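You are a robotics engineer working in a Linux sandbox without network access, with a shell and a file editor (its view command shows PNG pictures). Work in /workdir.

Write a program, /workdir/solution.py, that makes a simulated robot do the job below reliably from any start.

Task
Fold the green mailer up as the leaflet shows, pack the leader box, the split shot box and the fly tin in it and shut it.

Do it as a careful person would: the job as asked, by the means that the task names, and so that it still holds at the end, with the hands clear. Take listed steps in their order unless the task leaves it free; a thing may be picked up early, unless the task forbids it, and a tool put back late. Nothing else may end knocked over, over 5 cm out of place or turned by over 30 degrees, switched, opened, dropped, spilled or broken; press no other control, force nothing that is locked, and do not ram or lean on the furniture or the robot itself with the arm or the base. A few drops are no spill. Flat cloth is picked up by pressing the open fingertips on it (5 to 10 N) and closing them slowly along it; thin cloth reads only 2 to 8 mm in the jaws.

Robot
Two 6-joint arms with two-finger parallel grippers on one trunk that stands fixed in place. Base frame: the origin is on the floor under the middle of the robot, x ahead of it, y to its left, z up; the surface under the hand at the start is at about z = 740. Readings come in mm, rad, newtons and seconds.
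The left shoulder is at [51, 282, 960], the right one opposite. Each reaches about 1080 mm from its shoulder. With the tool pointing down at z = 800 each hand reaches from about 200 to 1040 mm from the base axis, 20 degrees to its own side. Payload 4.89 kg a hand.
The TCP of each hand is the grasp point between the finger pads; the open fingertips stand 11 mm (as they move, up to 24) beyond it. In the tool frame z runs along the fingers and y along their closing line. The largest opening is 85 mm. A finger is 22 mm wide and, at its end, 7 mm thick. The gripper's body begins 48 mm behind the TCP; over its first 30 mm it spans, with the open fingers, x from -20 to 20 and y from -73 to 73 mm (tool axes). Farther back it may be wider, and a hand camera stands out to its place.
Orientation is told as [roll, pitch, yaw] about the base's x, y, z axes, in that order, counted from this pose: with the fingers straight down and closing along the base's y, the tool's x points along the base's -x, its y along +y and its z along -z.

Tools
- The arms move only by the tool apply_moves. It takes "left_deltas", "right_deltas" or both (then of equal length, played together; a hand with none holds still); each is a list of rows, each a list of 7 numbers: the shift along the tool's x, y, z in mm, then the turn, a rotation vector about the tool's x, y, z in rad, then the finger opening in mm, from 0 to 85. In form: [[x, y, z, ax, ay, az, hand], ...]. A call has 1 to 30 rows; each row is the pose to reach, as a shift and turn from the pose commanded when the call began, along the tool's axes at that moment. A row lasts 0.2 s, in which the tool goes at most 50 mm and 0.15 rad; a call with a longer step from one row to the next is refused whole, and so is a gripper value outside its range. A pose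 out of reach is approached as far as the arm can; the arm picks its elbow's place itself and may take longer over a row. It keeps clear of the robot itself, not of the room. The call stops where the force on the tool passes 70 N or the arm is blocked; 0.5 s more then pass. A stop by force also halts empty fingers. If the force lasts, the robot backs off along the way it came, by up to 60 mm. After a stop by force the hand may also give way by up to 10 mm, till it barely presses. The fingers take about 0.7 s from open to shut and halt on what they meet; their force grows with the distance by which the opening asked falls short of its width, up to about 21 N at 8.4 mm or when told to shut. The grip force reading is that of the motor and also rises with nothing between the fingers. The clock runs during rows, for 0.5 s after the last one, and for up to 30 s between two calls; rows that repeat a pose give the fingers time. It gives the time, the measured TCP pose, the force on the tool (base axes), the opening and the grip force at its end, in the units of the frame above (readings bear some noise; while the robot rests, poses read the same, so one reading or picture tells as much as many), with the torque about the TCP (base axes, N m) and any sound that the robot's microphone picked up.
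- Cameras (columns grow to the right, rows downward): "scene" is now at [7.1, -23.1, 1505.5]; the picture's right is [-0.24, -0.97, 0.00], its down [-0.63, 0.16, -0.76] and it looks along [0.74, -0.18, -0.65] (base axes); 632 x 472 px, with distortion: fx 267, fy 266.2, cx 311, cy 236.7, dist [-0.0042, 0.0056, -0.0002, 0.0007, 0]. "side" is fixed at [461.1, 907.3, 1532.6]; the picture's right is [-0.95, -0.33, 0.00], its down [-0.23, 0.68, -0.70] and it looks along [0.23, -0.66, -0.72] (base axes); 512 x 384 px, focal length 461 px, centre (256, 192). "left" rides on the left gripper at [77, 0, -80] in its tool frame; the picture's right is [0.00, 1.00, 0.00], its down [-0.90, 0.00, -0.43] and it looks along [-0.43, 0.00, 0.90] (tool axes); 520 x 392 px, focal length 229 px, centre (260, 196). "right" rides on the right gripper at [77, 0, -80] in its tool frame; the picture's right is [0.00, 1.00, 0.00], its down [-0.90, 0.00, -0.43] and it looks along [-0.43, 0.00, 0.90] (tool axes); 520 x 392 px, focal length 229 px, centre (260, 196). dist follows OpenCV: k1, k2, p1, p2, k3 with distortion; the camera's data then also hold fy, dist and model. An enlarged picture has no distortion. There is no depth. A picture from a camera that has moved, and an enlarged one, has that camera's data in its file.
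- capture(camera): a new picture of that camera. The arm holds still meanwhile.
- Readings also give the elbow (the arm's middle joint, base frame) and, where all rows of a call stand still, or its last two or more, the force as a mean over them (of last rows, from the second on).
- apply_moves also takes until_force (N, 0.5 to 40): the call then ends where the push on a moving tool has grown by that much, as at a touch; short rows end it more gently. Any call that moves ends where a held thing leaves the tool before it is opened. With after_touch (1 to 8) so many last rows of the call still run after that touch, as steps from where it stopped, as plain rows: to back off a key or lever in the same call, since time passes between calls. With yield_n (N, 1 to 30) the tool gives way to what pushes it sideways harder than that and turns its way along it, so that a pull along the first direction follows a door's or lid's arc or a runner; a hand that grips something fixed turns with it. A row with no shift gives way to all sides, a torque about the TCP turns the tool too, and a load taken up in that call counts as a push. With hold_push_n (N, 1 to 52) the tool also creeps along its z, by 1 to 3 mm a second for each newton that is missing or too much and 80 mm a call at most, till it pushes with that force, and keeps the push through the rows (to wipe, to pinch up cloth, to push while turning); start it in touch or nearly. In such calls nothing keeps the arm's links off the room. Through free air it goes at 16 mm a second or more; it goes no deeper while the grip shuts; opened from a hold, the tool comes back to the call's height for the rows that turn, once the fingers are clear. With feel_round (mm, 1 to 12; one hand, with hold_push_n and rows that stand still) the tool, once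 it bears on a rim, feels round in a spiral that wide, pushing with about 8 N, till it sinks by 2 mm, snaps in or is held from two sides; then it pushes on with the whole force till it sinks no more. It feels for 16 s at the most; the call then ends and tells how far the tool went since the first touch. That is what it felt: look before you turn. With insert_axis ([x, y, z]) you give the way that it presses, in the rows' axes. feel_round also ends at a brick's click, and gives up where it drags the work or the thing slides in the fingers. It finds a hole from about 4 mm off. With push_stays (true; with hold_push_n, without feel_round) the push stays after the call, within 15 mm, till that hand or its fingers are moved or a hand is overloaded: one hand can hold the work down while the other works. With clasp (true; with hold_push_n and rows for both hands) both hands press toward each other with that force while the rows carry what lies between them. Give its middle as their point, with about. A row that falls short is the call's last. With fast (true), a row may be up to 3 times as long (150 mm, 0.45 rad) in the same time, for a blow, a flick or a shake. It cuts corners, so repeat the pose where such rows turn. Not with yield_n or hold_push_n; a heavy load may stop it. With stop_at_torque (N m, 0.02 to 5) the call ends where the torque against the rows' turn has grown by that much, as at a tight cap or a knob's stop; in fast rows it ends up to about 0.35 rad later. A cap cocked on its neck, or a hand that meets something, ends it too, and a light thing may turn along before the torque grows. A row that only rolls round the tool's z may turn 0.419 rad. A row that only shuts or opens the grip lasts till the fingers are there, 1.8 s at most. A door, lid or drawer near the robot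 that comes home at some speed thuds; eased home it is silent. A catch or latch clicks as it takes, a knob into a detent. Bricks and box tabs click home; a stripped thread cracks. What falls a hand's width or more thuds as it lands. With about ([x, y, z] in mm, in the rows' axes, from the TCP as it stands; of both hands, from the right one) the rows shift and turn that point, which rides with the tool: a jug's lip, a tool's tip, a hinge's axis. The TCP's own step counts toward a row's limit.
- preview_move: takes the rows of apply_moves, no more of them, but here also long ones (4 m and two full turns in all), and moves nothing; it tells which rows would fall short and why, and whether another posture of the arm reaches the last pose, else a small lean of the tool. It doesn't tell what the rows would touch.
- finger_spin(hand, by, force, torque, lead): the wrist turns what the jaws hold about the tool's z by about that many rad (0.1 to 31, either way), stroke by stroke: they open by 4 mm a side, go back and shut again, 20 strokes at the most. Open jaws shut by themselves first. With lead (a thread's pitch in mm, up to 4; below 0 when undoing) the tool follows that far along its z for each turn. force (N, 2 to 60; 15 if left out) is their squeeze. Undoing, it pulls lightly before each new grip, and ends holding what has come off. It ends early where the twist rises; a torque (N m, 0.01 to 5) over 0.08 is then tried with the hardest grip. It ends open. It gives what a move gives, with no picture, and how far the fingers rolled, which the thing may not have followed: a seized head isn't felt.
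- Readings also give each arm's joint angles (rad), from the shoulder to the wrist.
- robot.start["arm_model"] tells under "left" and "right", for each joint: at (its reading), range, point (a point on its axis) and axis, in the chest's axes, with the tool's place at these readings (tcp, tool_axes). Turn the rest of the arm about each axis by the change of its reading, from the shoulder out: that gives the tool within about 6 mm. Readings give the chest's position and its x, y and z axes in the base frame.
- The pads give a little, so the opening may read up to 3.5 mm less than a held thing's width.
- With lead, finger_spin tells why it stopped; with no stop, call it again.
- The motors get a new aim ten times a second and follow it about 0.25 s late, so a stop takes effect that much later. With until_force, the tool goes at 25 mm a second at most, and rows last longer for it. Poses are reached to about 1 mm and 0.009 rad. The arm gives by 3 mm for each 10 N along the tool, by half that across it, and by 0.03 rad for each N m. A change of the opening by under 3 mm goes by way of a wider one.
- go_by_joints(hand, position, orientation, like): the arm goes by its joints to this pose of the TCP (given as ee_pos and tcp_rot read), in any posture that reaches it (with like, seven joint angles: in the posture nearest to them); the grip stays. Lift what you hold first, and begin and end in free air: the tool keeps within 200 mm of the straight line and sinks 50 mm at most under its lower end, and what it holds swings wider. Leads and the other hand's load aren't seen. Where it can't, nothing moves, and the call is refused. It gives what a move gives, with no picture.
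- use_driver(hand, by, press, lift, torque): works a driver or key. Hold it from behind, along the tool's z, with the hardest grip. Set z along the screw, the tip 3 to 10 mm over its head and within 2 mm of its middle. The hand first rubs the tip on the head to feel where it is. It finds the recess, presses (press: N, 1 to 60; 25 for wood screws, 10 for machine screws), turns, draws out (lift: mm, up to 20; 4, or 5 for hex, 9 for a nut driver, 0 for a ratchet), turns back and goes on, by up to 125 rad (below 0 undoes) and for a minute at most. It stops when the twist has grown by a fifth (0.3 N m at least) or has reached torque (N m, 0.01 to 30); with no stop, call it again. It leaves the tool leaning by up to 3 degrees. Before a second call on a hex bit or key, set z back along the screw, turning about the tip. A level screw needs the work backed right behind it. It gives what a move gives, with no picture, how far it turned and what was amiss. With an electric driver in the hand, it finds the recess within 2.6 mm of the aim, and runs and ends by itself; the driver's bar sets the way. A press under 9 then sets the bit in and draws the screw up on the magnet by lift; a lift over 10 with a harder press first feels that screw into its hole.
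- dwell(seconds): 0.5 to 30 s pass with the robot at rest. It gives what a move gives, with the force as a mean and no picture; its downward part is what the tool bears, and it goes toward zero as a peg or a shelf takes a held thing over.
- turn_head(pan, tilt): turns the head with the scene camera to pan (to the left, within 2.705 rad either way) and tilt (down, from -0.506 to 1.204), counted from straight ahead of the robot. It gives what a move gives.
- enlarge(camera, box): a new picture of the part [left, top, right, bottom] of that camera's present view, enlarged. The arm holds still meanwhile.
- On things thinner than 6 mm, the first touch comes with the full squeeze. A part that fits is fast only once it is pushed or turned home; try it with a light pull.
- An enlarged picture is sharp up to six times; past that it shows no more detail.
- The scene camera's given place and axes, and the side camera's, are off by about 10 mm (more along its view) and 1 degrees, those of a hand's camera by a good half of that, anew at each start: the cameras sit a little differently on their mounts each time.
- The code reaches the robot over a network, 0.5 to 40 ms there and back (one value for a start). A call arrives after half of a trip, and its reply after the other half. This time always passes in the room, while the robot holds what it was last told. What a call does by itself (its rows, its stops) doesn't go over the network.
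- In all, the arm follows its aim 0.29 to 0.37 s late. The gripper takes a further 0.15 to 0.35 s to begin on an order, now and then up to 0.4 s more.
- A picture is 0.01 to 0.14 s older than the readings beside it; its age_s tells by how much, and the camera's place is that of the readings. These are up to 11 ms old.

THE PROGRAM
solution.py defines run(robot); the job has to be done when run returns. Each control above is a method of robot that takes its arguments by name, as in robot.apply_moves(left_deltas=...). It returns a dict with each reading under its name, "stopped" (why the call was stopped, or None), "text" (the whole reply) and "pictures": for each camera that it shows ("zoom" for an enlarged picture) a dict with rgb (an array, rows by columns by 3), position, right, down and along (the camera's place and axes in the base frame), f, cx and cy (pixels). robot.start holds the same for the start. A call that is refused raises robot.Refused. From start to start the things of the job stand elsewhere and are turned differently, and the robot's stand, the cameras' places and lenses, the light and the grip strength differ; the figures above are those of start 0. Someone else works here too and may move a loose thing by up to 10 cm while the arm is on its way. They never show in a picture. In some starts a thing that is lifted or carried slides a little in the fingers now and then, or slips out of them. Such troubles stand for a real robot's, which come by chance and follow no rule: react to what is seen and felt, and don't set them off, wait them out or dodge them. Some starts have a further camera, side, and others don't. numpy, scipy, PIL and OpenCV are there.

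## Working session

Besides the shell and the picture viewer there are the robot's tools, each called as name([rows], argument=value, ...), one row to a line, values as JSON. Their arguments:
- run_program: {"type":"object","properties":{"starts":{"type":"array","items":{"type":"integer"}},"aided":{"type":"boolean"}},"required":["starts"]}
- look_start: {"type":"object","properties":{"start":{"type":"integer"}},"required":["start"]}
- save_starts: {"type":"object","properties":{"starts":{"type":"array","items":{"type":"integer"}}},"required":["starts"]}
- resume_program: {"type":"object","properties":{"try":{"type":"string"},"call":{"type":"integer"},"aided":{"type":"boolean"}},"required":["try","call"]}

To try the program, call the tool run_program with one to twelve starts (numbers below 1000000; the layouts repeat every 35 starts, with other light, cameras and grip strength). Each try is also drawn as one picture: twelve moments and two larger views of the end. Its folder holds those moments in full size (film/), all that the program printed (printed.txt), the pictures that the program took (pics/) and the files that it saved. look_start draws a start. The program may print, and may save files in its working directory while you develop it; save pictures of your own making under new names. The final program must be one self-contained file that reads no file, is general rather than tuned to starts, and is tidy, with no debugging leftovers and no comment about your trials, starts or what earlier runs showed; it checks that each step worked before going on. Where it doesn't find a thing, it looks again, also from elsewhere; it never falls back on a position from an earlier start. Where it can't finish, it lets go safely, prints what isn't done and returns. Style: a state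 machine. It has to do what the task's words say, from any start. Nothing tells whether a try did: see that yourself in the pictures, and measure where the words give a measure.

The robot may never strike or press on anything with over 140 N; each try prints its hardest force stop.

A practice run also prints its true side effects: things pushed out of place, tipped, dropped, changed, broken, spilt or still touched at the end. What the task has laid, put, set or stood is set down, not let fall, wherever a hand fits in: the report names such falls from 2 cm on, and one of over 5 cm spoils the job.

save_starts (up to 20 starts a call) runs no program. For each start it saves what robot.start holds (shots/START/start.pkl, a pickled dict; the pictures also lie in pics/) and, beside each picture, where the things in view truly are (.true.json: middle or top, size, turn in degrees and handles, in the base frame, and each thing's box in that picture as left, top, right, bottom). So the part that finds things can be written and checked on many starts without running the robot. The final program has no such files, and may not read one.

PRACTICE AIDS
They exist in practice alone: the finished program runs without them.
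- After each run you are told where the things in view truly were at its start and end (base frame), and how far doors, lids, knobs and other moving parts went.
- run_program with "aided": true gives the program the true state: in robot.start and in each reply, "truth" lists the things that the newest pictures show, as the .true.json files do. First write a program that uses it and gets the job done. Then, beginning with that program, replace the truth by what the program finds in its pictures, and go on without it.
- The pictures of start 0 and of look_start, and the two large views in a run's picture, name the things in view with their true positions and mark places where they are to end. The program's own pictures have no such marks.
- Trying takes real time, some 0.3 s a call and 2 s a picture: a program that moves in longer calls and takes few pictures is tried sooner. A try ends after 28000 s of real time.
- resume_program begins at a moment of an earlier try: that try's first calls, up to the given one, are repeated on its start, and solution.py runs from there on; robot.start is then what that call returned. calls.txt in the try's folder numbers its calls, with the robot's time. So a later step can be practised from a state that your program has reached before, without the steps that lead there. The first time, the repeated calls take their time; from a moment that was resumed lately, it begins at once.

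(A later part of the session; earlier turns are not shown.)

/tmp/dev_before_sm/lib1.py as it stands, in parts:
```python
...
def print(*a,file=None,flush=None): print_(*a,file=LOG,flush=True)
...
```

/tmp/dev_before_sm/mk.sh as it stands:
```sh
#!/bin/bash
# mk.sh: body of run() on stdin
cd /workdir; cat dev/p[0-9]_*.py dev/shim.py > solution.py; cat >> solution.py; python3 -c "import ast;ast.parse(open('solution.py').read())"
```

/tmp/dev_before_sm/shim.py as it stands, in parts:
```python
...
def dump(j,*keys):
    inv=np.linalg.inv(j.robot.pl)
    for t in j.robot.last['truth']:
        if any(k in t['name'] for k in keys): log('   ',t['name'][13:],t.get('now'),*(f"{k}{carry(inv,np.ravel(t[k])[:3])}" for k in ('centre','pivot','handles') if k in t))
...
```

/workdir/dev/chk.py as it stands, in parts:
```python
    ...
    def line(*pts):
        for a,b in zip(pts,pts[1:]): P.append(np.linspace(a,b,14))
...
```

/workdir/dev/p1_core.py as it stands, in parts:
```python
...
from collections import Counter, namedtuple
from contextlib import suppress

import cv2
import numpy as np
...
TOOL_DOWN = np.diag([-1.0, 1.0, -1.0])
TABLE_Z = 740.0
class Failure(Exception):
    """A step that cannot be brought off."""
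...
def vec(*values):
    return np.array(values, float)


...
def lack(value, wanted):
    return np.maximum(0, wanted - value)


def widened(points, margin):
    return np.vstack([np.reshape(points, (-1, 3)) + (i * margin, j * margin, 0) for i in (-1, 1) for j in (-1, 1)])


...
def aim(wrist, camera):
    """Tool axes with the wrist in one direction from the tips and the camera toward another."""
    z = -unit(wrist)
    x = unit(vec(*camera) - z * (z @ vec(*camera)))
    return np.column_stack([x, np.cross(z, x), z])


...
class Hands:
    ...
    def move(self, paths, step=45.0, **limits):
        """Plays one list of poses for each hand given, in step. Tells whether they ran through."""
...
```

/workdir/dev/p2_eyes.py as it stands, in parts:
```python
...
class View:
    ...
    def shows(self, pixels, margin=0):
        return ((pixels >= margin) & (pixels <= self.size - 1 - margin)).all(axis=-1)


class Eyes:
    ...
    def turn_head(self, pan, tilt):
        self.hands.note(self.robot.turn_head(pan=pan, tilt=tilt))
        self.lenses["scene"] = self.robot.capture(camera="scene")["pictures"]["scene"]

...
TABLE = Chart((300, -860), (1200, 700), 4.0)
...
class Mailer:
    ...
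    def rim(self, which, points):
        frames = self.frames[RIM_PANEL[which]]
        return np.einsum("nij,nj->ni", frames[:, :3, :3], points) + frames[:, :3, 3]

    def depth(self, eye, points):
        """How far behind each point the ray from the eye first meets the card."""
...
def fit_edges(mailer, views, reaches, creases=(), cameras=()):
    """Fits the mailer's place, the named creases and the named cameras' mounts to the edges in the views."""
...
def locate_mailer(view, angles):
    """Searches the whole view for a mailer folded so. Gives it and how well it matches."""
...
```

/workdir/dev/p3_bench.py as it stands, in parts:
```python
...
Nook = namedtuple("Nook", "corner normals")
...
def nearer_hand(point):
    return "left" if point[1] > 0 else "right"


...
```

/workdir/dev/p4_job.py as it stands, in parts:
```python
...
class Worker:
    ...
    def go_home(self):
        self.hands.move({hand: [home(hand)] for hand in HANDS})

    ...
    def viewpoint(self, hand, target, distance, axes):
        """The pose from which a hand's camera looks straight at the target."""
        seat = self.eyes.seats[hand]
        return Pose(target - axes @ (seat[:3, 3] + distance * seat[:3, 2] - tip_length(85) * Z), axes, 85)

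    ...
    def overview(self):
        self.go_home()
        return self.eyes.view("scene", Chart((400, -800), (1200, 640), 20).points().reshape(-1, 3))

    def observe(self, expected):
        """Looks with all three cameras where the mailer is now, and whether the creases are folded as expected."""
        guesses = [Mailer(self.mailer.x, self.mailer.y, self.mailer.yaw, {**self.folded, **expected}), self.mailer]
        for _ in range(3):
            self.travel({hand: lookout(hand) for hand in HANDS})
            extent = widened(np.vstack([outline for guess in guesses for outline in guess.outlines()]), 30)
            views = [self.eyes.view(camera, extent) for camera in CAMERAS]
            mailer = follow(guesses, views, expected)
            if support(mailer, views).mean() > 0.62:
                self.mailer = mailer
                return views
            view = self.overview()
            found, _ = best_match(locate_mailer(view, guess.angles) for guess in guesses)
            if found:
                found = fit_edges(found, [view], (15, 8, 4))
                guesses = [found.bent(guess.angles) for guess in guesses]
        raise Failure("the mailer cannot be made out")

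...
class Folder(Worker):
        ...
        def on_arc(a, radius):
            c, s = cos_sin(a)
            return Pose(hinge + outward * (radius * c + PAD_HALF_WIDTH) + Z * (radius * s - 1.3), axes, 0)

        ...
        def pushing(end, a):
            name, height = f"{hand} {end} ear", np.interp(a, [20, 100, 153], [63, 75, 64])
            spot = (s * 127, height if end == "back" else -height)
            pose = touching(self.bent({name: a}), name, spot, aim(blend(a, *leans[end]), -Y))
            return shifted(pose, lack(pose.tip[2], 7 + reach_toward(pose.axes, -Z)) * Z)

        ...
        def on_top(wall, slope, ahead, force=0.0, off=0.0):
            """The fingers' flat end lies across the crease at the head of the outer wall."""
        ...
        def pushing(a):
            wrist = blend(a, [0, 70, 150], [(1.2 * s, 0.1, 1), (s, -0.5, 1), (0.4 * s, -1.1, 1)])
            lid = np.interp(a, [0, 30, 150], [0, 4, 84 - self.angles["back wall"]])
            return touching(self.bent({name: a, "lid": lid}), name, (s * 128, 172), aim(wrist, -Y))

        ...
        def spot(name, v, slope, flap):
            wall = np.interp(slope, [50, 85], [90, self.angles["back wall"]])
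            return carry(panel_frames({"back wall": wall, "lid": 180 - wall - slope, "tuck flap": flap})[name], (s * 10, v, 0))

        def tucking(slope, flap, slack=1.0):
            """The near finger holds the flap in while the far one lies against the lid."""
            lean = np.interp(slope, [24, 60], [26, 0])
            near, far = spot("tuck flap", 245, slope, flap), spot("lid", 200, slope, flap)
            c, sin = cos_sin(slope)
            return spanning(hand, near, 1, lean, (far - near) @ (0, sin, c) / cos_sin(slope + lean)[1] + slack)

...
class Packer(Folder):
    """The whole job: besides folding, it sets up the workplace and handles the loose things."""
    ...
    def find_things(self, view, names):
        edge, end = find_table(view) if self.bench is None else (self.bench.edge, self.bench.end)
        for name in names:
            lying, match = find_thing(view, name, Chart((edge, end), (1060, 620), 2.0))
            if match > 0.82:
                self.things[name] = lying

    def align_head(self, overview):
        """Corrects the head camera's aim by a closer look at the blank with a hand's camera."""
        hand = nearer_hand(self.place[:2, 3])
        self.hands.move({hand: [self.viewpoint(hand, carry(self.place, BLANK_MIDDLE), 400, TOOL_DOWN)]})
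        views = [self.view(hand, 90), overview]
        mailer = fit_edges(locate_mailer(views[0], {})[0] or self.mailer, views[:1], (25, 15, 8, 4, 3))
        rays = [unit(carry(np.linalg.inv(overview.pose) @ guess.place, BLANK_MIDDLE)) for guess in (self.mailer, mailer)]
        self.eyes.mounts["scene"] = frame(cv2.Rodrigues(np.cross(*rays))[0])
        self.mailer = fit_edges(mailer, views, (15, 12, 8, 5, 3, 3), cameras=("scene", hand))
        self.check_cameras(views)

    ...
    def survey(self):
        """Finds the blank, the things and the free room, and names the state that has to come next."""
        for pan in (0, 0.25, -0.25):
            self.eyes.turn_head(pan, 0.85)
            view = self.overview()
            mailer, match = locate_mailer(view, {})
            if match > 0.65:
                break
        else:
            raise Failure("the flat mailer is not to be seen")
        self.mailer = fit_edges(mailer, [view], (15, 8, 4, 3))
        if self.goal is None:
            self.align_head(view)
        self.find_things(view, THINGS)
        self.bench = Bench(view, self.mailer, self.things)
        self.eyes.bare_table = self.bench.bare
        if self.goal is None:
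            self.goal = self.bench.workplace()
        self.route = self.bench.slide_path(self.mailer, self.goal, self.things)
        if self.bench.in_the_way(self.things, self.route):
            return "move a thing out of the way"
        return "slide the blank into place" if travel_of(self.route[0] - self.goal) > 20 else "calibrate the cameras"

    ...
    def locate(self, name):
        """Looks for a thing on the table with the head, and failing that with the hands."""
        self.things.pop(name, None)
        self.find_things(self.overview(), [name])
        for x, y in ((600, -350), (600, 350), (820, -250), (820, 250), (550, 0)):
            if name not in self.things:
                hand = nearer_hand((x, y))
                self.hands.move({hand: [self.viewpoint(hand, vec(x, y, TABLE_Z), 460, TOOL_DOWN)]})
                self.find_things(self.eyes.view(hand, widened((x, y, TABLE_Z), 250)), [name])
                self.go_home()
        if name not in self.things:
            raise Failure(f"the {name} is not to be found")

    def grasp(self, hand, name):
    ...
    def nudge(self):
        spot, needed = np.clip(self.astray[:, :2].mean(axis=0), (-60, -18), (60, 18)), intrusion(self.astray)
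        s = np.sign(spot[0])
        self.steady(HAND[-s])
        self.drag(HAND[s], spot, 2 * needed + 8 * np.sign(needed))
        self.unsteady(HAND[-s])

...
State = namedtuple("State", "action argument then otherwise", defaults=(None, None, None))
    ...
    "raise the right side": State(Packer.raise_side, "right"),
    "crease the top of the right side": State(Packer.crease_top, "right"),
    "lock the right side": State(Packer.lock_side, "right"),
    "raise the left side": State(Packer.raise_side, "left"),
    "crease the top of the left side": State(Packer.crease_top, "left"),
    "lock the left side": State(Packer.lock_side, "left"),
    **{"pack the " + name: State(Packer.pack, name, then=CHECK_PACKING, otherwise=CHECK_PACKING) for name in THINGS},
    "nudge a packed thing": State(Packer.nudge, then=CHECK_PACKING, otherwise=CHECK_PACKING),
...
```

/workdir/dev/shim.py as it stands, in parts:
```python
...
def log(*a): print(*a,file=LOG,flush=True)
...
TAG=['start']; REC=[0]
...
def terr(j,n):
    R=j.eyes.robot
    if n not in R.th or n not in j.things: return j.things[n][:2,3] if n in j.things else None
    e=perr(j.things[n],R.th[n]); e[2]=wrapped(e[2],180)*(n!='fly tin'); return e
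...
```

View /workdir/my/a.png

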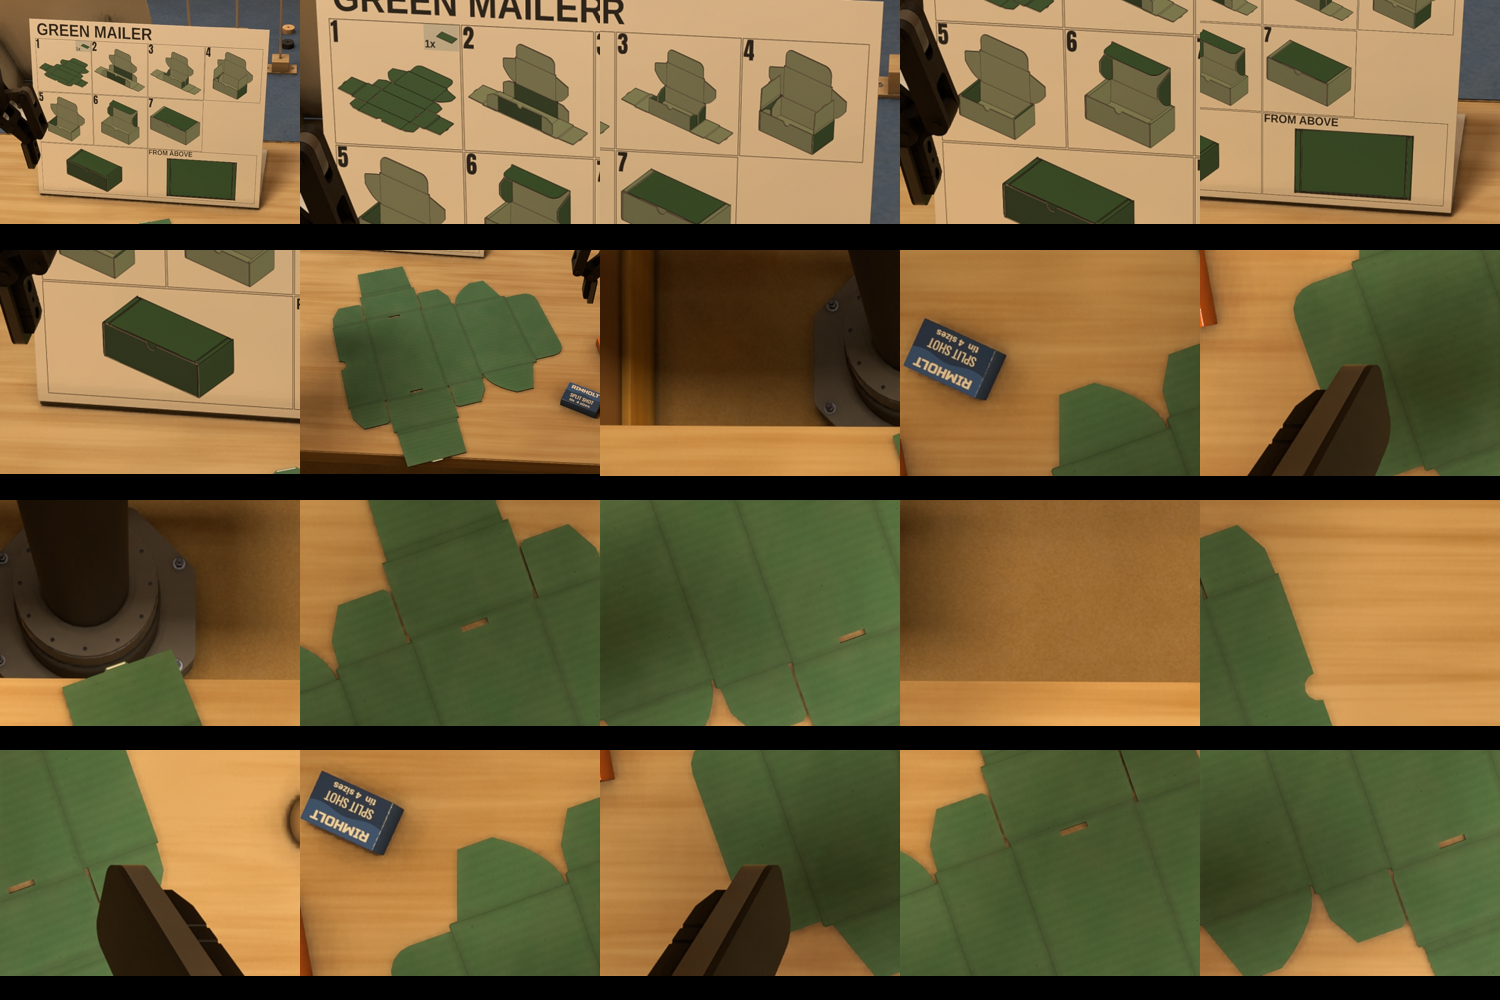

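```bash
cd /workdir; sed -n 24,29p runs/052_start128/calls.txt | cut -c1-400; grep -h "passed its limit" runs/04[1-9]*/log.txt runs/05*/log.txt | cut -c1-220; grep -c "== slide" runs/04[12]*/log.txt runs/05[02]*/log.txt | awk -F: '{s+=$2} END {print s, "slides"}'; ls runs/052_start128 | grep -v pkl
```

```text
24 46.7 s apply_moves
25 47.9 s apply_moves
26 51.2 s apply_moves
27 56.5 s apply_moves
28 57.5 s turn_head
29 57.5 s capture
 40 t73 L(-149,72,-0.0)g0 R(148,-64,0.1)g0 fR(1,-1,3) | M=(575,-36,-89,0) stopped in row 25 (right hand): the force on the tool passed its limit at 70 N (the readings are from after the stop)
 73 t128 L(-26,-127,0.3)g0 fL(1,-1,2) fR(0,-2,12) | M=(640,20,-91,0) stopped in row 5 (right hand): the force on the tool passed its limit at 70 N (the readings are from after the stop)
 169 t407 R(193,-1,27.6)g3 | M=(639,10,-92,0) riw=40 rwt=4 stopped in row 3 (left hand): the force on the tool passed its limit at 70 N (the readings
 56 t112 L(-24,-128,0.1)g0 fR(-0,2,7) | M=(681,9,-90,0) stopped in row 3 (right hand): the force on the tool passed its limit at 70 N (the reading
 65 t128 L(-23,-127,0.6)g0 fR(-1,2,3) | M=(684,9,-90,0) stopped in row 2 (right hand): the force on the tool passed its limit at 70 N (the reading
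 26 t51 L(-95,218,0.2)g0 fL(-1,-0,4) R(157,-68,-0.0)g0 | M=(613,35,-31,0) stopped in row 14 (left hand): the force on the tool passed its limit at 70 N (the reading
45 slides
calls.txt
film
film.png
log.txt
pics
printed.txt
solution.py
```

```bash
cd /workdir; for d in runs/052_*; do grep -A5 "== slide" $d/log.txt | grep -E "^ [0-9]+ t" | awk 'NR%5==3 || NR%5==4' | cut -c1-140; done
```

```text
 41 t79 L(-167,-78,0.2)g0 fL(2,-0,4) R(169,76,-0.0)g0 fR(1,-1,5) | 
 42 t86 L(-154,-61,0.1)g0 fL(-2,-5,5) R(154,74,0.3)g0 fR(1,-3,6) | M=(680,1,-161,0)
 25 t44 L(-160,-75,0.1)g0 fL(-0,-2,8) R(169,80,-0.0)g0 fR(1,-2,5) | 
 26 t49 L(-148,-64,0.1)g0 fL(3,-0,6) R(148,70,0.2)g0 fR(3,-1,6) | M=(679,-1,-91,0)
 25 t48 L(-123,224,0.1)g0 fL(0,-0,3) R(163,-70,0.1)g0 | 
 26 t51 L(-95,218,0.2)g0 fL(-1,-0,4) R(157,-68,-0.0)g0 | M=(613,35,-31,0) stopped in row 14 (left hand): the force on the tool passed its li
 35 t78 L(-91,221,-0.2)g0 fL(-5,-2,10) R(151,-71,-0.0)g0 fR(3,4,9) | M=(591,68,-73,0)
 36 t82 L(-93,219,-0.0)g0 fL(-5,-4,10) R(153,-64,-0.0)g0 fR(-5,-3,11) | M=(628,31,-90,0)
 25 t48 L(-165,83,0.1)g0 fL(-0,-2,4) R(162,-72,-0.0)g0 fR(1,-1,4) | 
 26 t51 L(-149,74,0.1)g0 fL(-0,-1,2) R(149,-64,-0.1)g0 fR(3,-6,10) | M=(568,21,-89,0)
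 57 t106 L(-167,-79,0.1)g0 fL(2,-2,6) R(168,79,0.2)g0 fR(1,-0,4) | 
 58 t113 L(-152,-67,-0.0)g0 fL(-2,2,4) R(152,71,-0.1)g0 fR(0,-6,8) | M=(716,54,-109,0)
 41 t78 L(-158,88,0.2)g0 fL(1,-1,4) R(170,-75,-0.2)g0 fR(1,-2,6) | 
 42 t85 L(-149,64,0.1)g0 fL(-3,-3,6) R(149,-72,0.1)g0 fR(2,3,5) | M=(635,9,-89,0)
 41 t80 L(-166,-76,-0.2)g0 fL(1,-2,4) R(168,82,0.1)g0 | 
 42 t86 L(-149,-64,-0.0)g0 fL(-2,3,5) R(149,71,0.1)g0 fR(2,-3,6) | M=(629,15,-91,0)
 9 t20 L(-165,-70,0.1)g0 fL(1,-0,5) R(170,79,0.2)g0 fR(1,1,4) | 
 10 t26 L(-155,-64,0.0)g0 fL(-2,3,6) R(155,71,0.1)g0 fR(2,-3,7) | M=(720,14,-143,0)
 41 t72 L(-170,75,0.1)g0 fL(-1,1,6) R(165,-76,0.1)g0 fR(-0,0,5) | 
 42 t79 L(-154,61,0.1)g0 fL(-2,-4,5) R(154,-67,-0.0)g0 fR(-1,3,5) | M=(670,-136,-12,0)
 25 t48 L(-162,-80,-0.0)g0 fL(-0,-1,3) R(169,80,0.3)g0 fR(0,-1,4) | 
 26 t54 L(-149,-71,0.1)g0 fL(-2,3,5) R(150,65,0.1)g0 fR(1,-6,9) | M=(631,19,-95,0)
 25 t41 L(118,226,-0.0)g0 fL(-2,2,6) R(-164,-76,0.2)g0 fR(-1,1,3) | 
 26 t48 L(107,210,-0.0)g0 fL(-2,1,3) R(-154,-59,-0.0)g0 fR(1,-3,5) | M=(763,-38,5,0)
 36 t68 L(-167,81,0.1)g0 fL(-1,0,3) R(169,-70,0.0)g0 fR(1,1,2) | 
 37 t74 L(-153,74,0.1)g0 fL(-2,-5,9) R(154,-66,0.0)g0 fR(2,1,5) | M=(724,-17,-56,0)
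 9 t15 L(-164,77,0.1)g0 fL(-0,-1,3) R(168,-83,0.1)g0 fR(-0,-1,4) | 
 10 t22 L(-148,67,0.1)g0 fL(-4,-1,7) R(150,-64,0.2)g0 fR(-4,-0,6) | M=(676,17,-90,0)
```

```bash
cd /workdir; cp -r dev dev_052_backup; python3 - <<'E'
import re
p='dev/p4_job.py'; s=open(p).read()
def rep(a,b):
    global s
    assert s.count(a)==1,(s.count(a),a); s=s.replace(a,b)
rep('''    "crease the top of the right side": State(Packer.crease_top, "right"),
    "lock the right side": State(Packer.lock_side, "right"),
    "raise the left side": State(Packer.raise_side, "left"),
''','''    "raise the left side": State(Packer.raise_side, "left"),
    "crease the top of the right side": State(Packer.crease_top, "right"),
    "lock the right side": State(Packer.lock_side, "right"),
''')
rep('''    def observe(self, expected):
''','''    def look_around(self, margin):
        """Views of the table from one place after the other, taken with the hands' cameras."""
        for x, y in ((600, -350), (600, 350), (820, -250), (820, 250), (600, 0)):
            hand = nearer_hand((x, y))
            self.hands.move({hand: [self.viewpoint(hand, vec(x, y, TABLE_Z), 460, TOOL_DOWN)]})
            view = self.eyes.view(hand, widened((x, y, TABLE_Z), margin))
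            self.go_home()
            yield view

    def observe(self, expected):
''')
rep('''        for pan in (0, 0.25, -0.25):
            self.eyes.turn_head(pan, 0.85)
            view = self.overview()
            mailer, match = locate_mailer(view, {})
            if match > 0.65:
                break
        else:
            raise Failure("the flat mailer is not to be seen")
        self.mailer = fit_edges(mailer, [view], (15, 8, 4, 3))
''','''        self.eyes.turn_head(0, 0.85)
        view = self.overview()
        self.mailer = fit_edges(self.find_blank(view), [view], (15, 8, 4, 3))
''')
rep('''    def align_head(self, overview):
''','''    def find_blank(self, overview):
        """Looks for the flat mailer with the head, and failing that with the hands."""
        for view in chain([overview], self.look_around(400)):
            mailer, match = locate_mailer(view, {})
            if match > 0.65:
                return mailer
        raise Failure("the flat mailer is not to be seen")

    def align_head(self, overview):
''')
rep('''        self.find_things(self.overview(), [name])
        for x, y in ((600, -350), (600, 350), (820, -250), (820, 250), (550, 0)):
            if name not in self.things:
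                hand = nearer_hand((x, y))
                self.hands.move({hand: [self.viewpoint(hand, vec(x, y, TABLE_Z), 460, TOOL_DOWN)]})
                self.find_things(self.eyes.view(hand, widened((x, y, TABLE_Z), 250)), [name])
                self.go_home()
        if name not in self.things:
            raise Failure(f"the {name} is not to be found")
''','''        for view in chain([self.overview()], self.look_around(250)):
            self.find_things(view, [name])
            if name in self.things:
                return
        raise Failure(f"the {name} is not to be found")
''')
rep("s = np.sign(spot[0])","s = 1 if spot[0] > 0 else -1")
open(p,'w').write(s)
p='dev/p1_core.py'; s=open(p).read()
rep("from contextlib import suppress\n","from contextlib import suppress\nfrom itertools import chain\n")
open(p,'w').write(s)
E
cat dev/p[0-9]_*.py > /tmp/all.py; python3 - <<'E'
import ast,re,collections
src=open('/tmp/all.py').read(); t=ast.parse(src)
words=collections.Counter(re.findall(r'[A-Za-z_]\w*',src))
for n in ast.walk(t):
    if isinstance(n,(ast.FunctionDef,ast.ClassDef)) and words[n.name]<2: print('unused',n.name)
    if isinstance(n,ast.Name) and isinstance(n.ctx,ast.Store) and words[n.id]<2: print('unused var',n.id)
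    if isinstance(n,ast.FunctionDef):
        st={m.id for m in ast.walk(n) if isinstance(m,ast.Name) and isinstance(m.ctx,ast.Store)}|{a.arg for a in n.args.args}
        ld={m.id for m in ast.walk(n) if isinstance(m,ast.Name) and isinstance(m.ctx,ast.Load)}
        if st-ld-{'_','self'}: print(n.name,st-ld-{'_','self'})
E
awk 'length>120 {print FILENAME":"FNR": "$0}' dev/p[0-9]_*.py
```

```text
dev/p1_core.py:249:             deltas = {hand + "_deltas": [self.delta(self.aimed[hand], pose) for pose in poses] for hand, poses in batch.items()}
dev/p1_core.py:280:                 rows[hand] += [Pose(a.tip + t * (b.tip - a.tip) + (1 - t) * (tip_length(b.gap) - tip_length(a.gap)) * a.axes[:, 2],
dev/p2_eyes.py:184:         return [carry(f, np.insert(panel.outline, 2, CARD / 2, axis=1)) for f, panel in zip(self.frames, PANELS.values())]
dev/p2_eyes.py:215:         seen = (self.depth(eye, self.rim(every, flat - 2 * across)) > -1) & (abs(sight[:, 2]) > 0.12) & view.shows(pixels, 8)
dev/p2_eyes.py:244:     spread = np.concatenate([(1, 30, 30, 10), np.full(len(creases), 6), np.tile((6, 6, 6, 0.7, 0.7, 0.7), len(cameras))])
dev/p2_eyes.py:268:                 matches.append((view, which[clear], flat[clear], (pixels + offset[:, None] * outward)[clear], across[clear]))
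dev/p2_eyes.py:282:     return filled(view.green[::shrink, ::shrink].shape, [view.project(outline) / shrink for outline in mailer.outlines()])
dev/p3_bench.py:13: CAGES = [(Nook(vec(-s * 141, -52.7), np.array([(-s, 0), (0, -1)])), Nook(vec(s * u, v), np.array([(s, 0), (s * du, dv)])))[::order]
dev/p3_bench.py:109:                       + [REACH + 20 - np.linalg.norm(tip - SHOULDERS[hand], axis=1) for hand, tip in zip(HANDS, tips)], axis=0)
dev/p3_bench.py:125:         return np.minimum(TABLE.distance(swept) - 20, abs(TABLE.y - stations[-1, 1]) - WORK_HALF_WIDTH).astype(np.float32)
dev/p3_bench.py:139:         return [name for name, lying in things.items() if sample(needed, TABLE.cells(thing_outline(name, lying)[None])).min() < 0]
dev/p3_bench.py:144:         gaps = np.minimum(np.linalg.norm(middles[:, None] - obstacles, axis=2).min(axis=1), self.room_at(middles[None])[0])
dev/p3_bench.py:146:         return (lack((gaps - radii).min(), 15) ** 2 + 3 * lack(wrist[1], self.end + 170) + lack(125, abs(roll_of(pose))) ** 2
dev/p3_bench.py:147:                 + 3 * lack(REACH, np.linalg.norm(wrist - SHOULDERS[hand])) + 0.5 * np.linalg.norm(wrist - SHOULDERS[hand] / 3))
dev/p4_job.py:61:         through = self.hands.move({hand: [placed(self.place, pose) for pose in path] for hand, path in paths.items()}, step)
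dev/p4_job.py:217:             self.go({hand: [on_arc(angle - 8, length + 12)] + [on_arc(a, length + 16) for a in steps(angle - 8, 20, 20)]})
dev/p4_job.py:285:         self.travel({hand: shifted(pushing("back", -35), (s * 45, 0, 20)), other: standing(-s * 175, -5, aim((0, -0.1, 1), -Y), 76, 12)})
dev/p4_job.py:357:         self.go({hand: [on_top(35, 48, -8, off=15)] + [on_top(a, 48, -8) for a in steps(35, 85, 8)] + [on_top(88, 40, 3)]})
dev/p4_job.py:373:             return Pose(vec(s * (face + out - gap / 2 * c), 0, height + gap / 2 * sin), aim((s * sin, -0.5, c), -Y), gap)
dev/p4_job.py:380:         self.go({hand: [astride(0, 48, 35, 60)] + [astride(0, 48, lean, 40 + lean * 4 / 7) for lean in steps(35, 0, 5)]}, step=10)
dev/p4_job.py:457:         self.go({hand: [pushing(80, lean, 50) for lean in steps(75 - sag, 30, 6)] + [pushing(a, 30, 50) for a in steps(80, 120, 6)]})
dev/p4_job.py:471:             return carry(panel_frames({"back wall": wall, "lid": 180 - wall - slope, "tuck flap": flap})[name], (s * 10, v, 0))
dev/p4_job.py:487:             self.go({hand: [tucking(first, 116, slack) for slack in steps(25, 1, 6)] + [tucking(a, 116) for a in steps(first, 16, 3)]})
dev/p4_job.py:549:         rays = [unit(carry(np.linalg.inv(overview.pose) @ guess.place, BLANK_MIDDLE)) for guess in (self.mailer, mailer)]
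dev/p4_job.py:580:             return {hand: [self.local(Pose(vec(*tip, TABLE_Z + height), TOOL_DOWN, 0)) for tip in nook_tips(part, nook, play)]
dev/p4_job.py:598:             for axes in (aim(Z, (s, 0.1, 0)), lookout(hand).axes, aim((0, -0.3, 1), -Y), aim((0.2 * s, 0, 1), (-s, -0.1, 0))):
dev/p4_job.py:626:         ways = [self.things[name] @ frame(turn(Z, a)) for a in range(90, 450, 180 if thing.length > thing.width else 10)]
```

```bash
cd /workdir; python3 - <<'E'
import ast,glob
def whole(): return ''.join(open(f).read() for f in sorted(glob.glob('dev/p[0-9]_*.py')))
before=ast.dump(ast.parse(whole()))
def wrap(p,no,marker):
    L=open(p).read().split('\n'); line=L[no-1]; i=line.rindex(marker)
    stack=[]
    # column of innermost open bracket at i (looking back over previous lines)
    text='\n'.join(L[:no-1]+[line[:i]])
    import tokenize,io
    try:
        for tok in tokenize.generate_tokens(io.StringIO(text).readline):
            if tok.type==tokenize.OP and tok.string in '([{': stack.append(tok.end[1])
            elif tok.type==tokenize.OP and tok.string in ')]}': stack.pop()
    except tokenize.TokenError: pass
    assert stack,(p,no)
    L[no-1:no]=[line[:i].rstrip(),' '*stack[-1]+line[i:]]
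    open(p,'w').write('\n'.join(L))
def rep(p,a,b):
    s=open(p).read(); assert s.count(a)==1,a; open(p,'w').write(s.replace(a,b))
rep('dev/p2_eyes.py',"seen = (self.depth(eye, self.rim(every, flat - 2 * across)) > -1) & (abs(sight[:, 2]) > 0.12) & view.shows(pixels, 8)","seen = ((self.depth(eye, self.rim(every, flat - 2 * across)) > -1) & (abs(sight[:, 2]) > 0.12) & view.shows(pixels, 8))")
W={'dev/p1_core.py':{249:'for hand, poses in batch',280:'+ (1 - t)'},
'dev/p2_eyes.py':{184:'for f, panel',215:'& (abs(sight',244:'np.tile',268:'(pixels + offset',282:'[view.project'},
'dev/p3_bench.py':{13:'Nook(vec(s * u',109:'for hand, tip',125:'abs(TABLE.y',139:'if sample',144:'self.room_at',146:'+ lack(125',147:'+ 0.5 *'},
'dev/p4_job.py':{61:'for hand, path',217:'+ [on_arc(a',285:'other: standing',357:'+ [on_top(88',373:'aim((s * sin',380:'+ [astride',457:'+ [pushing(a',471:'(s * 10, v',487:'+ [tucking(a',549:'for guess in',580:'for tip in',598:'aim((0, -0.3',626:'for a in range'}}
for p,d in W.items():
    for no in sorted(d,reverse=True): wrap(p,no,d[no])
print(ast.dump(ast.parse(whole()))==before, max(map(len,whole().split('\n'))))
E
cat > dev/x5.py <<'E'
_lm=locate_mailer; _n=[0]
def locate_mailer(view,angles):
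    r=_lm(view,angles); log('>>  locate',view.camera,round(r[1],2))
    if view.camera=='scene' and not _n[0]: _n[0]=1; return None,0.0
    return r
_ft=Packer.find_things
def _ft2(s,view,names):
    _ft(s,view,names)
    if view.camera=='scene' and TAG[0].startswith('pack'):
        for n in names: s.things.pop(n,None)
    elif view.camera!='scene': log('>>  hand search',names,[terr(s,n) for n in names])
Packer.find_things=_ft2
_pk=Packer.pick_up
def _pk2(s,name):
    if TAG[0] in('pack the fly tin','pack the split shot box'): s.things.pop(name,None)
    return _pk(s,name)
Packer.pick_up=_pk2
E
dev/mk.sh < dev/x5.py
```

```text
True 120
```

run_program(starts=[140,143,147,149,152,157], aided=true)

```text
start 140: the program ran to its end; ended at 905 s after 405 calls; force stops 0; side effects: none; picture: runs/053_start140/film.png
truly, at the start (base frame, mm): green mailer middle [633.0, 69.0, 741.0], turned -98.0 degrees; leader box middle [667.0, -347.0, 748.0], turned 115.0 degrees; green mailer inside top [637.0, 69.0, 743.0], turned -98.0 degrees; split shot box middle [759.0, -198.0, 748.0], turned 96.0 degrees; fly tin middle [543.0, 287.0, 749.0], turned -57.0 degrees; green mailer left inner wall middle [661.0, 266.0, 741.0], turned to -0.0 degrees (shut 90.0, open 0.0); green mailer left wall top middle [656.0, 232.0, 741.0], turned to -0.0 degrees (shut 90.0, open 0.0); green mailer right inner wall middle [605.0, -128.0, 741.0], turned to -0.0 degrees (shut 90.0, open 0.0); green mailer left outer wall middle [651.0, 198.0, 741.0], turned to -0.0 degrees (shut 90.0, open 0.0); green mailer left front ear middle [569.0, 197.0, 741.0], turned to -0.0 degrees (shut 90.0, open 0.0); green mailer right wall top middle [610.0, -94.0, 741.0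], turned to -0.0 degrees (shut 90.0, open 0.0); green mailer left back ear middle [730.0, 174.0, 741.0], turned to 0.0 degrees (shut 90.0, open 0.0); green mailer right outer wall middle [615.0, -59.0, 741.0], turned to -0.0 degrees (shut 90.0, open 0.0); green mailer right front ear middle [536.0, -36.0, 741.0], turned to -0.0 degrees (shut 90.0, open 0.0); green mailer right back ear middle [697.0, -59.0, 741.0], turned to 0.0 degrees (shut 90.0, open 0.0); green mailer front wall middle [551.0, 81.0, 741.0], turned to 0.0 degrees (shut 90.0, open 0.0)
truly, at the end (base frame, mm): green mailer middle [640.0, 14.0, 741.0], turned -86.0 degrees; leader box middle [648.0, -34.0, 751.0], turned -176.0 degrees; green mailer inside top [644.0, 15.0, 743.0], turned -86.0 degrees; split shot box middle [633.0, 16.0, 751.0], turned -177.0 degrees; fly tin middle [657.0, 66.0, 752.0], turned -95.0 degrees
truly, parts that move: green mailer left inner wall turns from 90 (shut) to 0 (open) degrees: -0 at the start, -0.1 to 109.9 on the way, 88.6 at the end; green mailer left wall top turns from 90 (shut) to 0 (open) degrees: -0 at the start, -3.2 to 93.7 on the way, 90.7 at the end; green mailer right inner wall turns from 90 (shut) to 0 (open) degrees: -0 at the start, -0.2 to 105.8 on the way, 86.6 at the end; green mailer left outer wall turns from 90 (shut) to 0 (open) degrees: -0 at the start, -0.1 to 90.8 on the way, 89.6 at the end; green mailer left front ear turns from 90 (shut) to 0 (open) degrees: -0 at the start, -21.3 to 153.5 on the way, 89.4 at the end; green mailer right wall top turns from 90 (shut) to 0 (open) degrees: -0 at the start, -2.8 to 95.5 on the way, 92.8 at the end; green mailer left back ear turns from 90 (shut) to 0 (open) degrees: 0 at the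 start, -10.4 to 148.8 on the way, 89.4 at the end; green mailer right outer wall turns from 90 (shut) to 0 (open) degrees: -0 at the start, -0.1 to 90.7 on the way, 89.6 at the end
The mailer is folded, packed and shut.

start 143: the program ran to its end; ended at 946 s after 417 calls; force stops 0; side effects: none; picture: runs/053_start143/film.png
truly, at the start (base frame, mm): green mailer middle [753.0, -4.0, 741.0], turned 141.0 degrees; leader box middle [664.0, -339.0, 748.0], turned 14.0 degrees; green mailer inside top [751.0, -7.0, 743.0], turned 141.0 degrees; split shot box middle [820.0, -250.0, 748.0], turned -170.0 degrees; fly tin middle [723.0, 216.0, 749.0], turned -39.0 degrees; green mailer right inner wall middle [600.0, 122.0, 741.0], turned to -0.0 degrees (shut 90.0, open 0.0); green mailer right wall top middle [626.0, 101.0, 741.0], turned to -0.0 degrees (shut 90.0, open 0.0); green mailer right front ear middle [715.0, 134.0, 741.0], turned to -0.0 degrees (shut 90.0, open 0.0); green mailer right outer wall middle [653.0, 79.0, 741.0], turned to -0.0 degrees (shut 90.0, open 0.0); green mailer tuck flap middle [599.0, -191.0, 741.0], turned to -0.0 degrees (shut 90.0, open 0.0); green mailer right back ear middle [611.0, 8.0, 741.0], turned to 0.0 degrees (shut 90.0, open 0.0); green mailer left lid wing middle [734.0, -201.0, 741.0], turned to 0.0 degrees (shut 90.0, open 0.0); green mailer lid middle [649.0, -131.0, 741.0], turned to -0.0 degrees (shut 90.0, open 0.0); green mailer front wall middle [806.0, 60.0, 741.0], turned to 0.0 degrees (shut 90.0, open 0.0); green mailer right lid wing middle [564.0, -61.0, 741.0], turned to 0.0 degrees (shut 90.0, open 0.0); green mailer back wall middle [701.0, -68.0, 741.0], turned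 to -0.0 degrees (shut 90.0, open 0.0)
truly, at the end (base frame, mm): green mailer middle [645.0, 2.0, 741.0], turned -88.0 degrees; green mailer inside top [649.0, 2.0, 743.0], turned -88.0 degrees; split shot box middle [638.0, 3.0, 751.0], turned -177.0 degrees; fly tin middle [663.0, 54.0, 752.0], turned -86.0 degrees
truly, parts that move: green mailer right inner wall turns from 90 (shut) to 0 (open) degrees: -0 at the start, -0.2 to 109 on the way, 86.3 at the end; green mailer right wall top turns from 90 (shut) to 0 (open) degrees: -0 at the start, -1.9 to 95.8 on the way, 93 at the end; green mailer right front ear turns from 90 (shut) to 0 (open) degrees: -0 at the start, -23.6 to 152.2 on the way, 89.5 at the end; green mailer right outer wall turns from 90 (shut) to 0 (open) degrees: -0 at the start, -0.1 to 90.6 on the way, 89.6 at the end; green mailer tuck flap turns from 90 (shut) to 0 (open) degrees: -0 at the start, -0.8 to 115 on the way, 88.1 at the end; green mailer right back ear turns from 90 (shut) to 0 (open) degrees: 0 at the start, -23.5 to 149.5 on the way, 89.5 at the end; green mailer left lid wing turns from 90 (shut) to 0 (open) degrees: 0 at the start, -1.3 to 160.6 on the way, 94.5 at the end; green mailer lid turns from 90 (shut) to 0 (open) degrees: -0 at the start, -2.9 to 91.4 on the way, 91.4 at the end
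The mailer is folded, packed and shut.

start 147: the program ran to its end; ended at 915 s after 407 calls; force stops 0; side effects: none; picture: runs/053_start147/film.png
truly, at the start (base frame, mm): green mailer middle [819.0, -82.0, 741.0], turned 146.0 degrees; leader box middle [708.0, -434.0, 748.0], turned -52.0 degrees; green mailer inside top [817.0, -86.0, 743.0], turned 146.0 degrees; split shot box middle [891.0, -367.0, 748.0], turned 75.0 degrees; fly tin middle [674.0, 174.0, 749.0], turned 63.0 degrees; green mailer right inner wall middle [655.0, 30.0, 741.0], turned to -0.0 degrees (shut 90.0, open 0.0); green mailer right wall top middle [683.0, 11.0, 741.0], turned to -0.0 degrees (shut 90.0, open 0.0); green mailer right front ear middle [768.0, 51.0, 741.0], turned to -0.0 degrees (shut 90.0, open 0.0); green mailer right outer wall middle [712.0, -9.0, 741.0], turned to -0.0 degrees (shut 90.0, open 0.0); green mailer right back ear middle [676.0, -83.0, 741.0], turned to 0.0 degrees (shut 90.0, open 0.0); green mailer tuck flap middle [683.0, -282.0, 741.0], turned to -0.0 degrees (shut 90.0, open 0.0); green mailer front wall middle [866.0, -14.0, 741.0], turned to 0.0 degrees (shut 90.0, open 0.0); green mailer right lid wing middle [636.0, -156.0, 741.0], turned to 0.0 degrees (shut 90.0, open 0.0); green mailer back wall middle [773.0, -151.0, 741.0], turned to -0.0 degrees (shut 90.0, open 0.0); green mailer lid middle [727.0, -218.0, 741.0], turned to -0.0 degrees (shut 90.0, open 0.0); green mailer left lid wing middle [818.0, -280.0, 741.0], turned to 0.0 degrees (shut 90.0, open 0.0)
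truly, at the end (base frame, mm): green mailer middle [698.0, -1.0, 741.0], turned -88.0 degrees; leader box middle [703.0, -49.0, 751.0], turned 3.0 degrees; green mailer inside top [702.0, 0.0, 743.0], turned -88.0 degrees; split shot box middle [692.0, -1.0, 751.0], turned -178.0 degrees; fly tin middle [716.0, 49.0, 752.0], turned 46.0 degrees
truly, parts that move: green mailer right inner wall turns from 90 (shut) to 0 (open) degrees: -0 at the start, -0.2 to 106.4 on the way, 87.3 at the end; green mailer right wall top turns from 90 (shut) to 0 (open) degrees: -0 at the start, -1.7 to 94.9 on the way, 92 at the end; green mailer right front ear turns from 90 (shut) to 0 (open) degrees: -0 at the start, -23.5 to 153.5 on the way, 89.5 at the end; green mailer right outer wall turns from 90 (shut) to 0 (open) degrees: -0 at the start, -0.1 to 90.7 on the way, 89.6 at the end; green mailer right back ear turns from 90 (shut) to 0 (open) degrees: 0 at the start, -23.6 to 150.9 on the way, 89.5 at the end; green mailer tuck flap turns from 90 (shut) to 0 (open) degrees: -0 at the start, -0.2 to 115.9 on the way, 88.1 at the end; green mailer front wall turns from 90 (shut) to 0 (open) degrees: 0 at the start, 0 to 144.9 on the way, 84.4 at the end; green mailer right lid wing turns from 90 (shut) to 0 (open) degrees: 0 at the start, 0 to 156 on the way, 92.3 at the end
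The mailer is folded, packed and shut.

start 149: the program ran to its end; ended at 914 s after 411 calls; force stops 0; side effects: none; picture: runs/053_start149/film.png
truly, at the start (base frame, mm): green mailer middle [746.0, -3.0, 741.0], turned -92.0 degrees; leader box middle [547.0, -225.0, 748.0], turned 116.0 degrees; green mailer inside top [750.0, -3.0, 743.0], turned -92.0 degrees; split shot box middle [800.0, -312.0, 748.0], turned 157.0 degrees; fly tin middle [534.0, 261.0, 749.0], turned 149.0 degrees; green mailer right inner wall middle [739.0, -201.0, 741.0], turned to -0.0 degrees (shut 90.0, open 0.0); green mailer right wall top middle [741.0, -168.0, 741.0], turned to -0.0 degrees (shut 90.0, open 0.0); green mailer right front ear middle [661.0, -117.0, 741.0], turned to -0.0 degrees (shut 90.0, open 0.0); green mailer left front ear middle [669.0, 118.0, 741.0], turned to -0.0 degrees (shut 90.0, open 0.0); green mailer right outer wall middle [742.0, -133.0, 741.0], turned to -0.0 degrees (shut 90.0, open 0.0); green mailer left inner wall middle [753.0, 196.0, 741.0], turned to -0.0 degrees (shut 90.0, open 0.0); green mailer left wall top middle [752.0, 162.0, 741.0], turned to -0.0 degrees (shut 90.0, open 0.0); green mailer left outer wall middle [751.0, 127.0, 741.0], turned to -0.0 degrees (shut 90.0, open 0.0); green mailer right back ear middle [824.0, -123.0, 741.0], turned to 0.0 degrees (shut 90.0, open 0.0); green mailer front wall middle [664.0, 0.0, 741.0], turned to 0.0 degrees (shut 90.0, open 0.0); green mailer left back ear middle [832.0, 112.0, 741.0], turned to 0.0 degrees (shut 90.0, open 0.0)
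truly, at the end (base frame, mm): green mailer middle [647.0, 16.0, 741.0], turned -87.0 degrees; leader box middle [654.0, -35.0, 751.0], turned -177.0 degrees; green mailer inside top [651.0, 16.0, 743.0], turned -87.0 degrees; split shot box middle [637.0, 16.0, 751.0], turned -178.0 degrees; fly tin middle [663.0, 67.0, 752.0], turned 120.0 degrees
truly, parts that move: green mailer right inner wall turns from 90 (shut) to 0 (open) degrees: -0 at the start, -0.2 to 108.8 on the way, 87.4 at the end; green mailer right wall top turns from 90 (shut) to 0 (open) degrees: -0 at the start, -3.1 to 95.3 on the way, 92 at the end; green mailer right front ear turns from 90 (shut) to 0 (open) degrees: -0 at the start, -22 to 154.2 on the way, 89.6 at the end; green mailer left front ear turns from 90 (shut) to 0 (open) degrees: -0 at the start, -22 to 155.9 on the way, 89.4 at the end; green mailer right outer wall turns from 90 (shut) to 0 (open) degrees: -0 at the start, -0.1 to 90.4 on the way, 89.6 at the end; green mailer left inner wall turns from 90 (shut) to 0 (open) degrees: -0 at the start, -0.2 to 107.6 on the way, 89.9 at the end; green mailer left wall top turns from 90 (shut) to 0 (open) degrees: -0 at the start, -1.3 to 93.7 on the way, 89.5 at the end; green mailer left outer wall turns from 90 (shut) to 0 (open) degrees: -0 at the start, -0.1 to 91.3 on the way, 89.6 at the end
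The mailer is folded, packed and shut.

start 152: the program ran to its end; ended at 929 s after 404 calls; force stops 0; side effects: none; picture: runs/053_start152/film.png
truly, at the start (base frame, mm): green mailer middle [760.0, 53.0, 741.0], turned 56.0 degrees; leader box middle [643.0, -317.0, 748.0], turned -18.0 degrees; green mailer inside top [757.0, 55.0, 743.0], turned 56.0 degrees; split shot box middle [741.0, -194.0, 748.0], turned -128.0 degrees; fly tin middle [715.0, 374.0, 749.0], turned 127.0 degrees; green mailer right lid wing middle [685.0, 236.0, 741.0], turned to 0.0 degrees (shut 90.0, open 0.0); green mailer tuck flap middle [559.0, 188.0, 741.0], turned to -0.0 degrees (shut 90.0, open 0.0); green mailer right back ear middle [758.0, 196.0, 741.0], turned to 0.0 degrees (shut 90.0, open 0.0); green mailer lid middle [624.0, 144.0, 741.0], turned to -0.0 degrees (shut 90.0, open 0.0); green mailer back wall middle [691.0, 99.0, 741.0], turned to -0.0 degrees (shut 90.0, open 0.0); green mailer right wall top middle [852.0, 189.0, 741.0], turned to -0.0 degrees (shut 90.0, open 0.0); green mailer right outer wall middle [833.0, 160.0, 741.0], turned to -0.0 degrees (shut 90.0, open 0.0); green mailer right inner wall middle [871.0, 217.0, 741.0], turned to -0.0 degrees (shut 90.0, open 0.0); green mailer left inner wall middle [649.0, -112.0, 741.0], turned to -0.0 degrees (shut 90.0, open 0.0); green mailer left lid wing middle [562.0, 53.0, 741.0], turned to 0.0 degrees (shut 90.0, open 0.0); green mailer left front ear middle [762.0, -91.0, 741.0], turned to -0.0 degrees (shut 90.0, open 0.0)
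truly, at the end (base frame, mm): green mailer middle [652.0, 4.0, 741.0], turned -89.0 degrees; leader box middle [656.0, -44.0, 751.0], turned 1.0 degrees; green mailer inside top [656.0, 5.0, 743.0], turned -89.0 degrees; split shot box middle [642.0, 6.0, 751.0], turned -179.0 degrees; fly tin middle [669.0, 55.0, 752.0], turned 107.0 degrees
truly, parts that move: green mailer right lid wing turns from 90 (shut) to 0 (open) degrees: 0 at the start, 0 to 155.1 on the way, 91.9 at the end; green mailer tuck flap turns from 90 (shut) to 0 (open) degrees: -0 at the start, -0.8 to 114.3 on the way, 88.1 at the end; green mailer right back ear turns from 90 (shut) to 0 (open) degrees: 0 at the start, -24 to 150 on the way, 89.5 at the end; green mailer lid turns from 90 (shut) to 0 (open) degrees: -0 at the start, -3.4 to 91.4 on the way, 91.4 at the end; green mailer back wall turns from 90 (shut) to 0 (open) degrees: -0 at the start, -0 to 146.8 on the way, 91.2 at the end; green mailer right wall top turns from 90 (shut) to 0 (open) degrees: -0 at the start, -3.3 to 96.3 on the way, 93.2 at the end; green mailer right outer wall turns from 90 (shut) to 0 (open) degrees: -0 at the start, -0.1 to 90.5 on the way, 89.6 at the end; green mailer right inner wall turns from 90 (shut) to 0 (open) degrees: -0 at the start, -0.2 to 108.9 on the way, 86.1 at the end
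The mailer is folded, packed and shut.

start 157: the program ran to its end; ended at 931 s after 423 calls; force stops 0; side effects: none; picture: runs/053_start157/film.png
truly, at the start (base frame, mm): green mailer middle [772.0, 68.0, 741.0], turned -140.0 degrees; leader box middle [672.0, -310.0, 748.0], turned 75.0 degrees; green mailer inside top [775.0, 65.0, 743.0], turned -140.0 degrees; split shot box middle [706.0, -165.0, 748.0], turned -58.0 degrees; fly tin middle [710.0, 320.0, 749.0], turned -179.0 degrees; green mailer right inner wall middle [620.0, -59.0, 741.0], turned to -0.0 degrees (shut 90.0, open 0.0); green mailer right wall top middle [646.0, -38.0, 741.0], turned to -0.0 degrees (shut 90.0, open 0.0); green mailer front wall middle [720.0, 132.0, 741.0], turned to 0.0 degrees (shut 90.0, open 0.0); green mailer right back ear middle [734.0, -70.0, 741.0], turned to 0.0 degrees (shut 90.0, open 0.0); green mailer right lid wing middle [793.0, -129.0, 741.0], turned to 0.0 degrees (shut 90.0, open 0.0); green mailer right outer wall middle [673.0, -15.0, 741.0], turned to -0.0 degrees (shut 90.0, open 0.0); green mailer right front ear middle [630.0, 55.0, 741.0], turned to -0.0 degrees (shut 90.0, open 0.0); green mailer left front ear middle [811.0, 206.0, 741.0], turned to -0.0 degrees (shut 90.0, open 0.0); green mailer left outer wall middle [872.0, 151.0, 741.0], turned to -0.0 degrees (shut 90.0, open 0.0); green mailer left wall top middle [899.0, 173.0, 741.0], turned to -0.0 degrees (shut 90.0, open 0.0); green mailer back wall middle [826.0, 4.0, 741.0], turned to -0.0 degrees (shut 90.0, open 0.0)
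truly, at the end (base frame, mm): green mailer middle [652.0, 2.0, 741.0], turned -89.0 degrees; leader box middle [656.0, -47.0, 751.0], turned 2.0 degrees; green mailer inside top [656.0, 2.0, 743.0], turned -89.0 degrees; split shot box middle [643.0, 3.0, 751.0], turned 2.0 degrees; fly tin middle [671.0, 54.0, 752.0], turned 172.0 degrees
truly, parts that move: green mailer right inner wall turns from 90 (shut) to 0 (open) degrees: -0 at the start, -0.2 to 107.9 on the way, 85.7 at the end; green mailer right wall top turns from 90 (shut) to 0 (open) degrees: -0 at the start, -2.2 to 95.6 on the way, 93.6 at the end; green mailer front wall turns from 90 (shut) to 0 (open) degrees: 0 at the start, 0 to 144.3 on the way, 84.8 at the end; green mailer right back ear turns from 90 (shut) to 0 (open) degrees: 0 at the start, -23.9 to 147.5 on the way, 89.5 at the end; green mailer right lid wing turns from 90 (shut) to 0 (open) degrees: 0 at the start, 0 to 154.3 on the way, 91 at the end; green mailer right outer wall turns from 90 (shut) to 0 (open) degrees: -0 at the start, -0.1 to 90.5 on the way, 89.6 at the end; green mailer right front ear turns from 90 (shut) to 0 (open) degrees: -0 at the start, -21.9 to 154.1 on the way, 89.7 at the end; green mailer left front ear turns from 90 (shut) to 0 (open) degrees: -0 at the start, -21.9 to 152.1 on the way, 89.4 at the end
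Could not survey the table: the views of the blank do not agree.
Could not raise the left side: the edge of the left inner wall is not felt where it was seen.
The mailer is folded, packed and shut.
```

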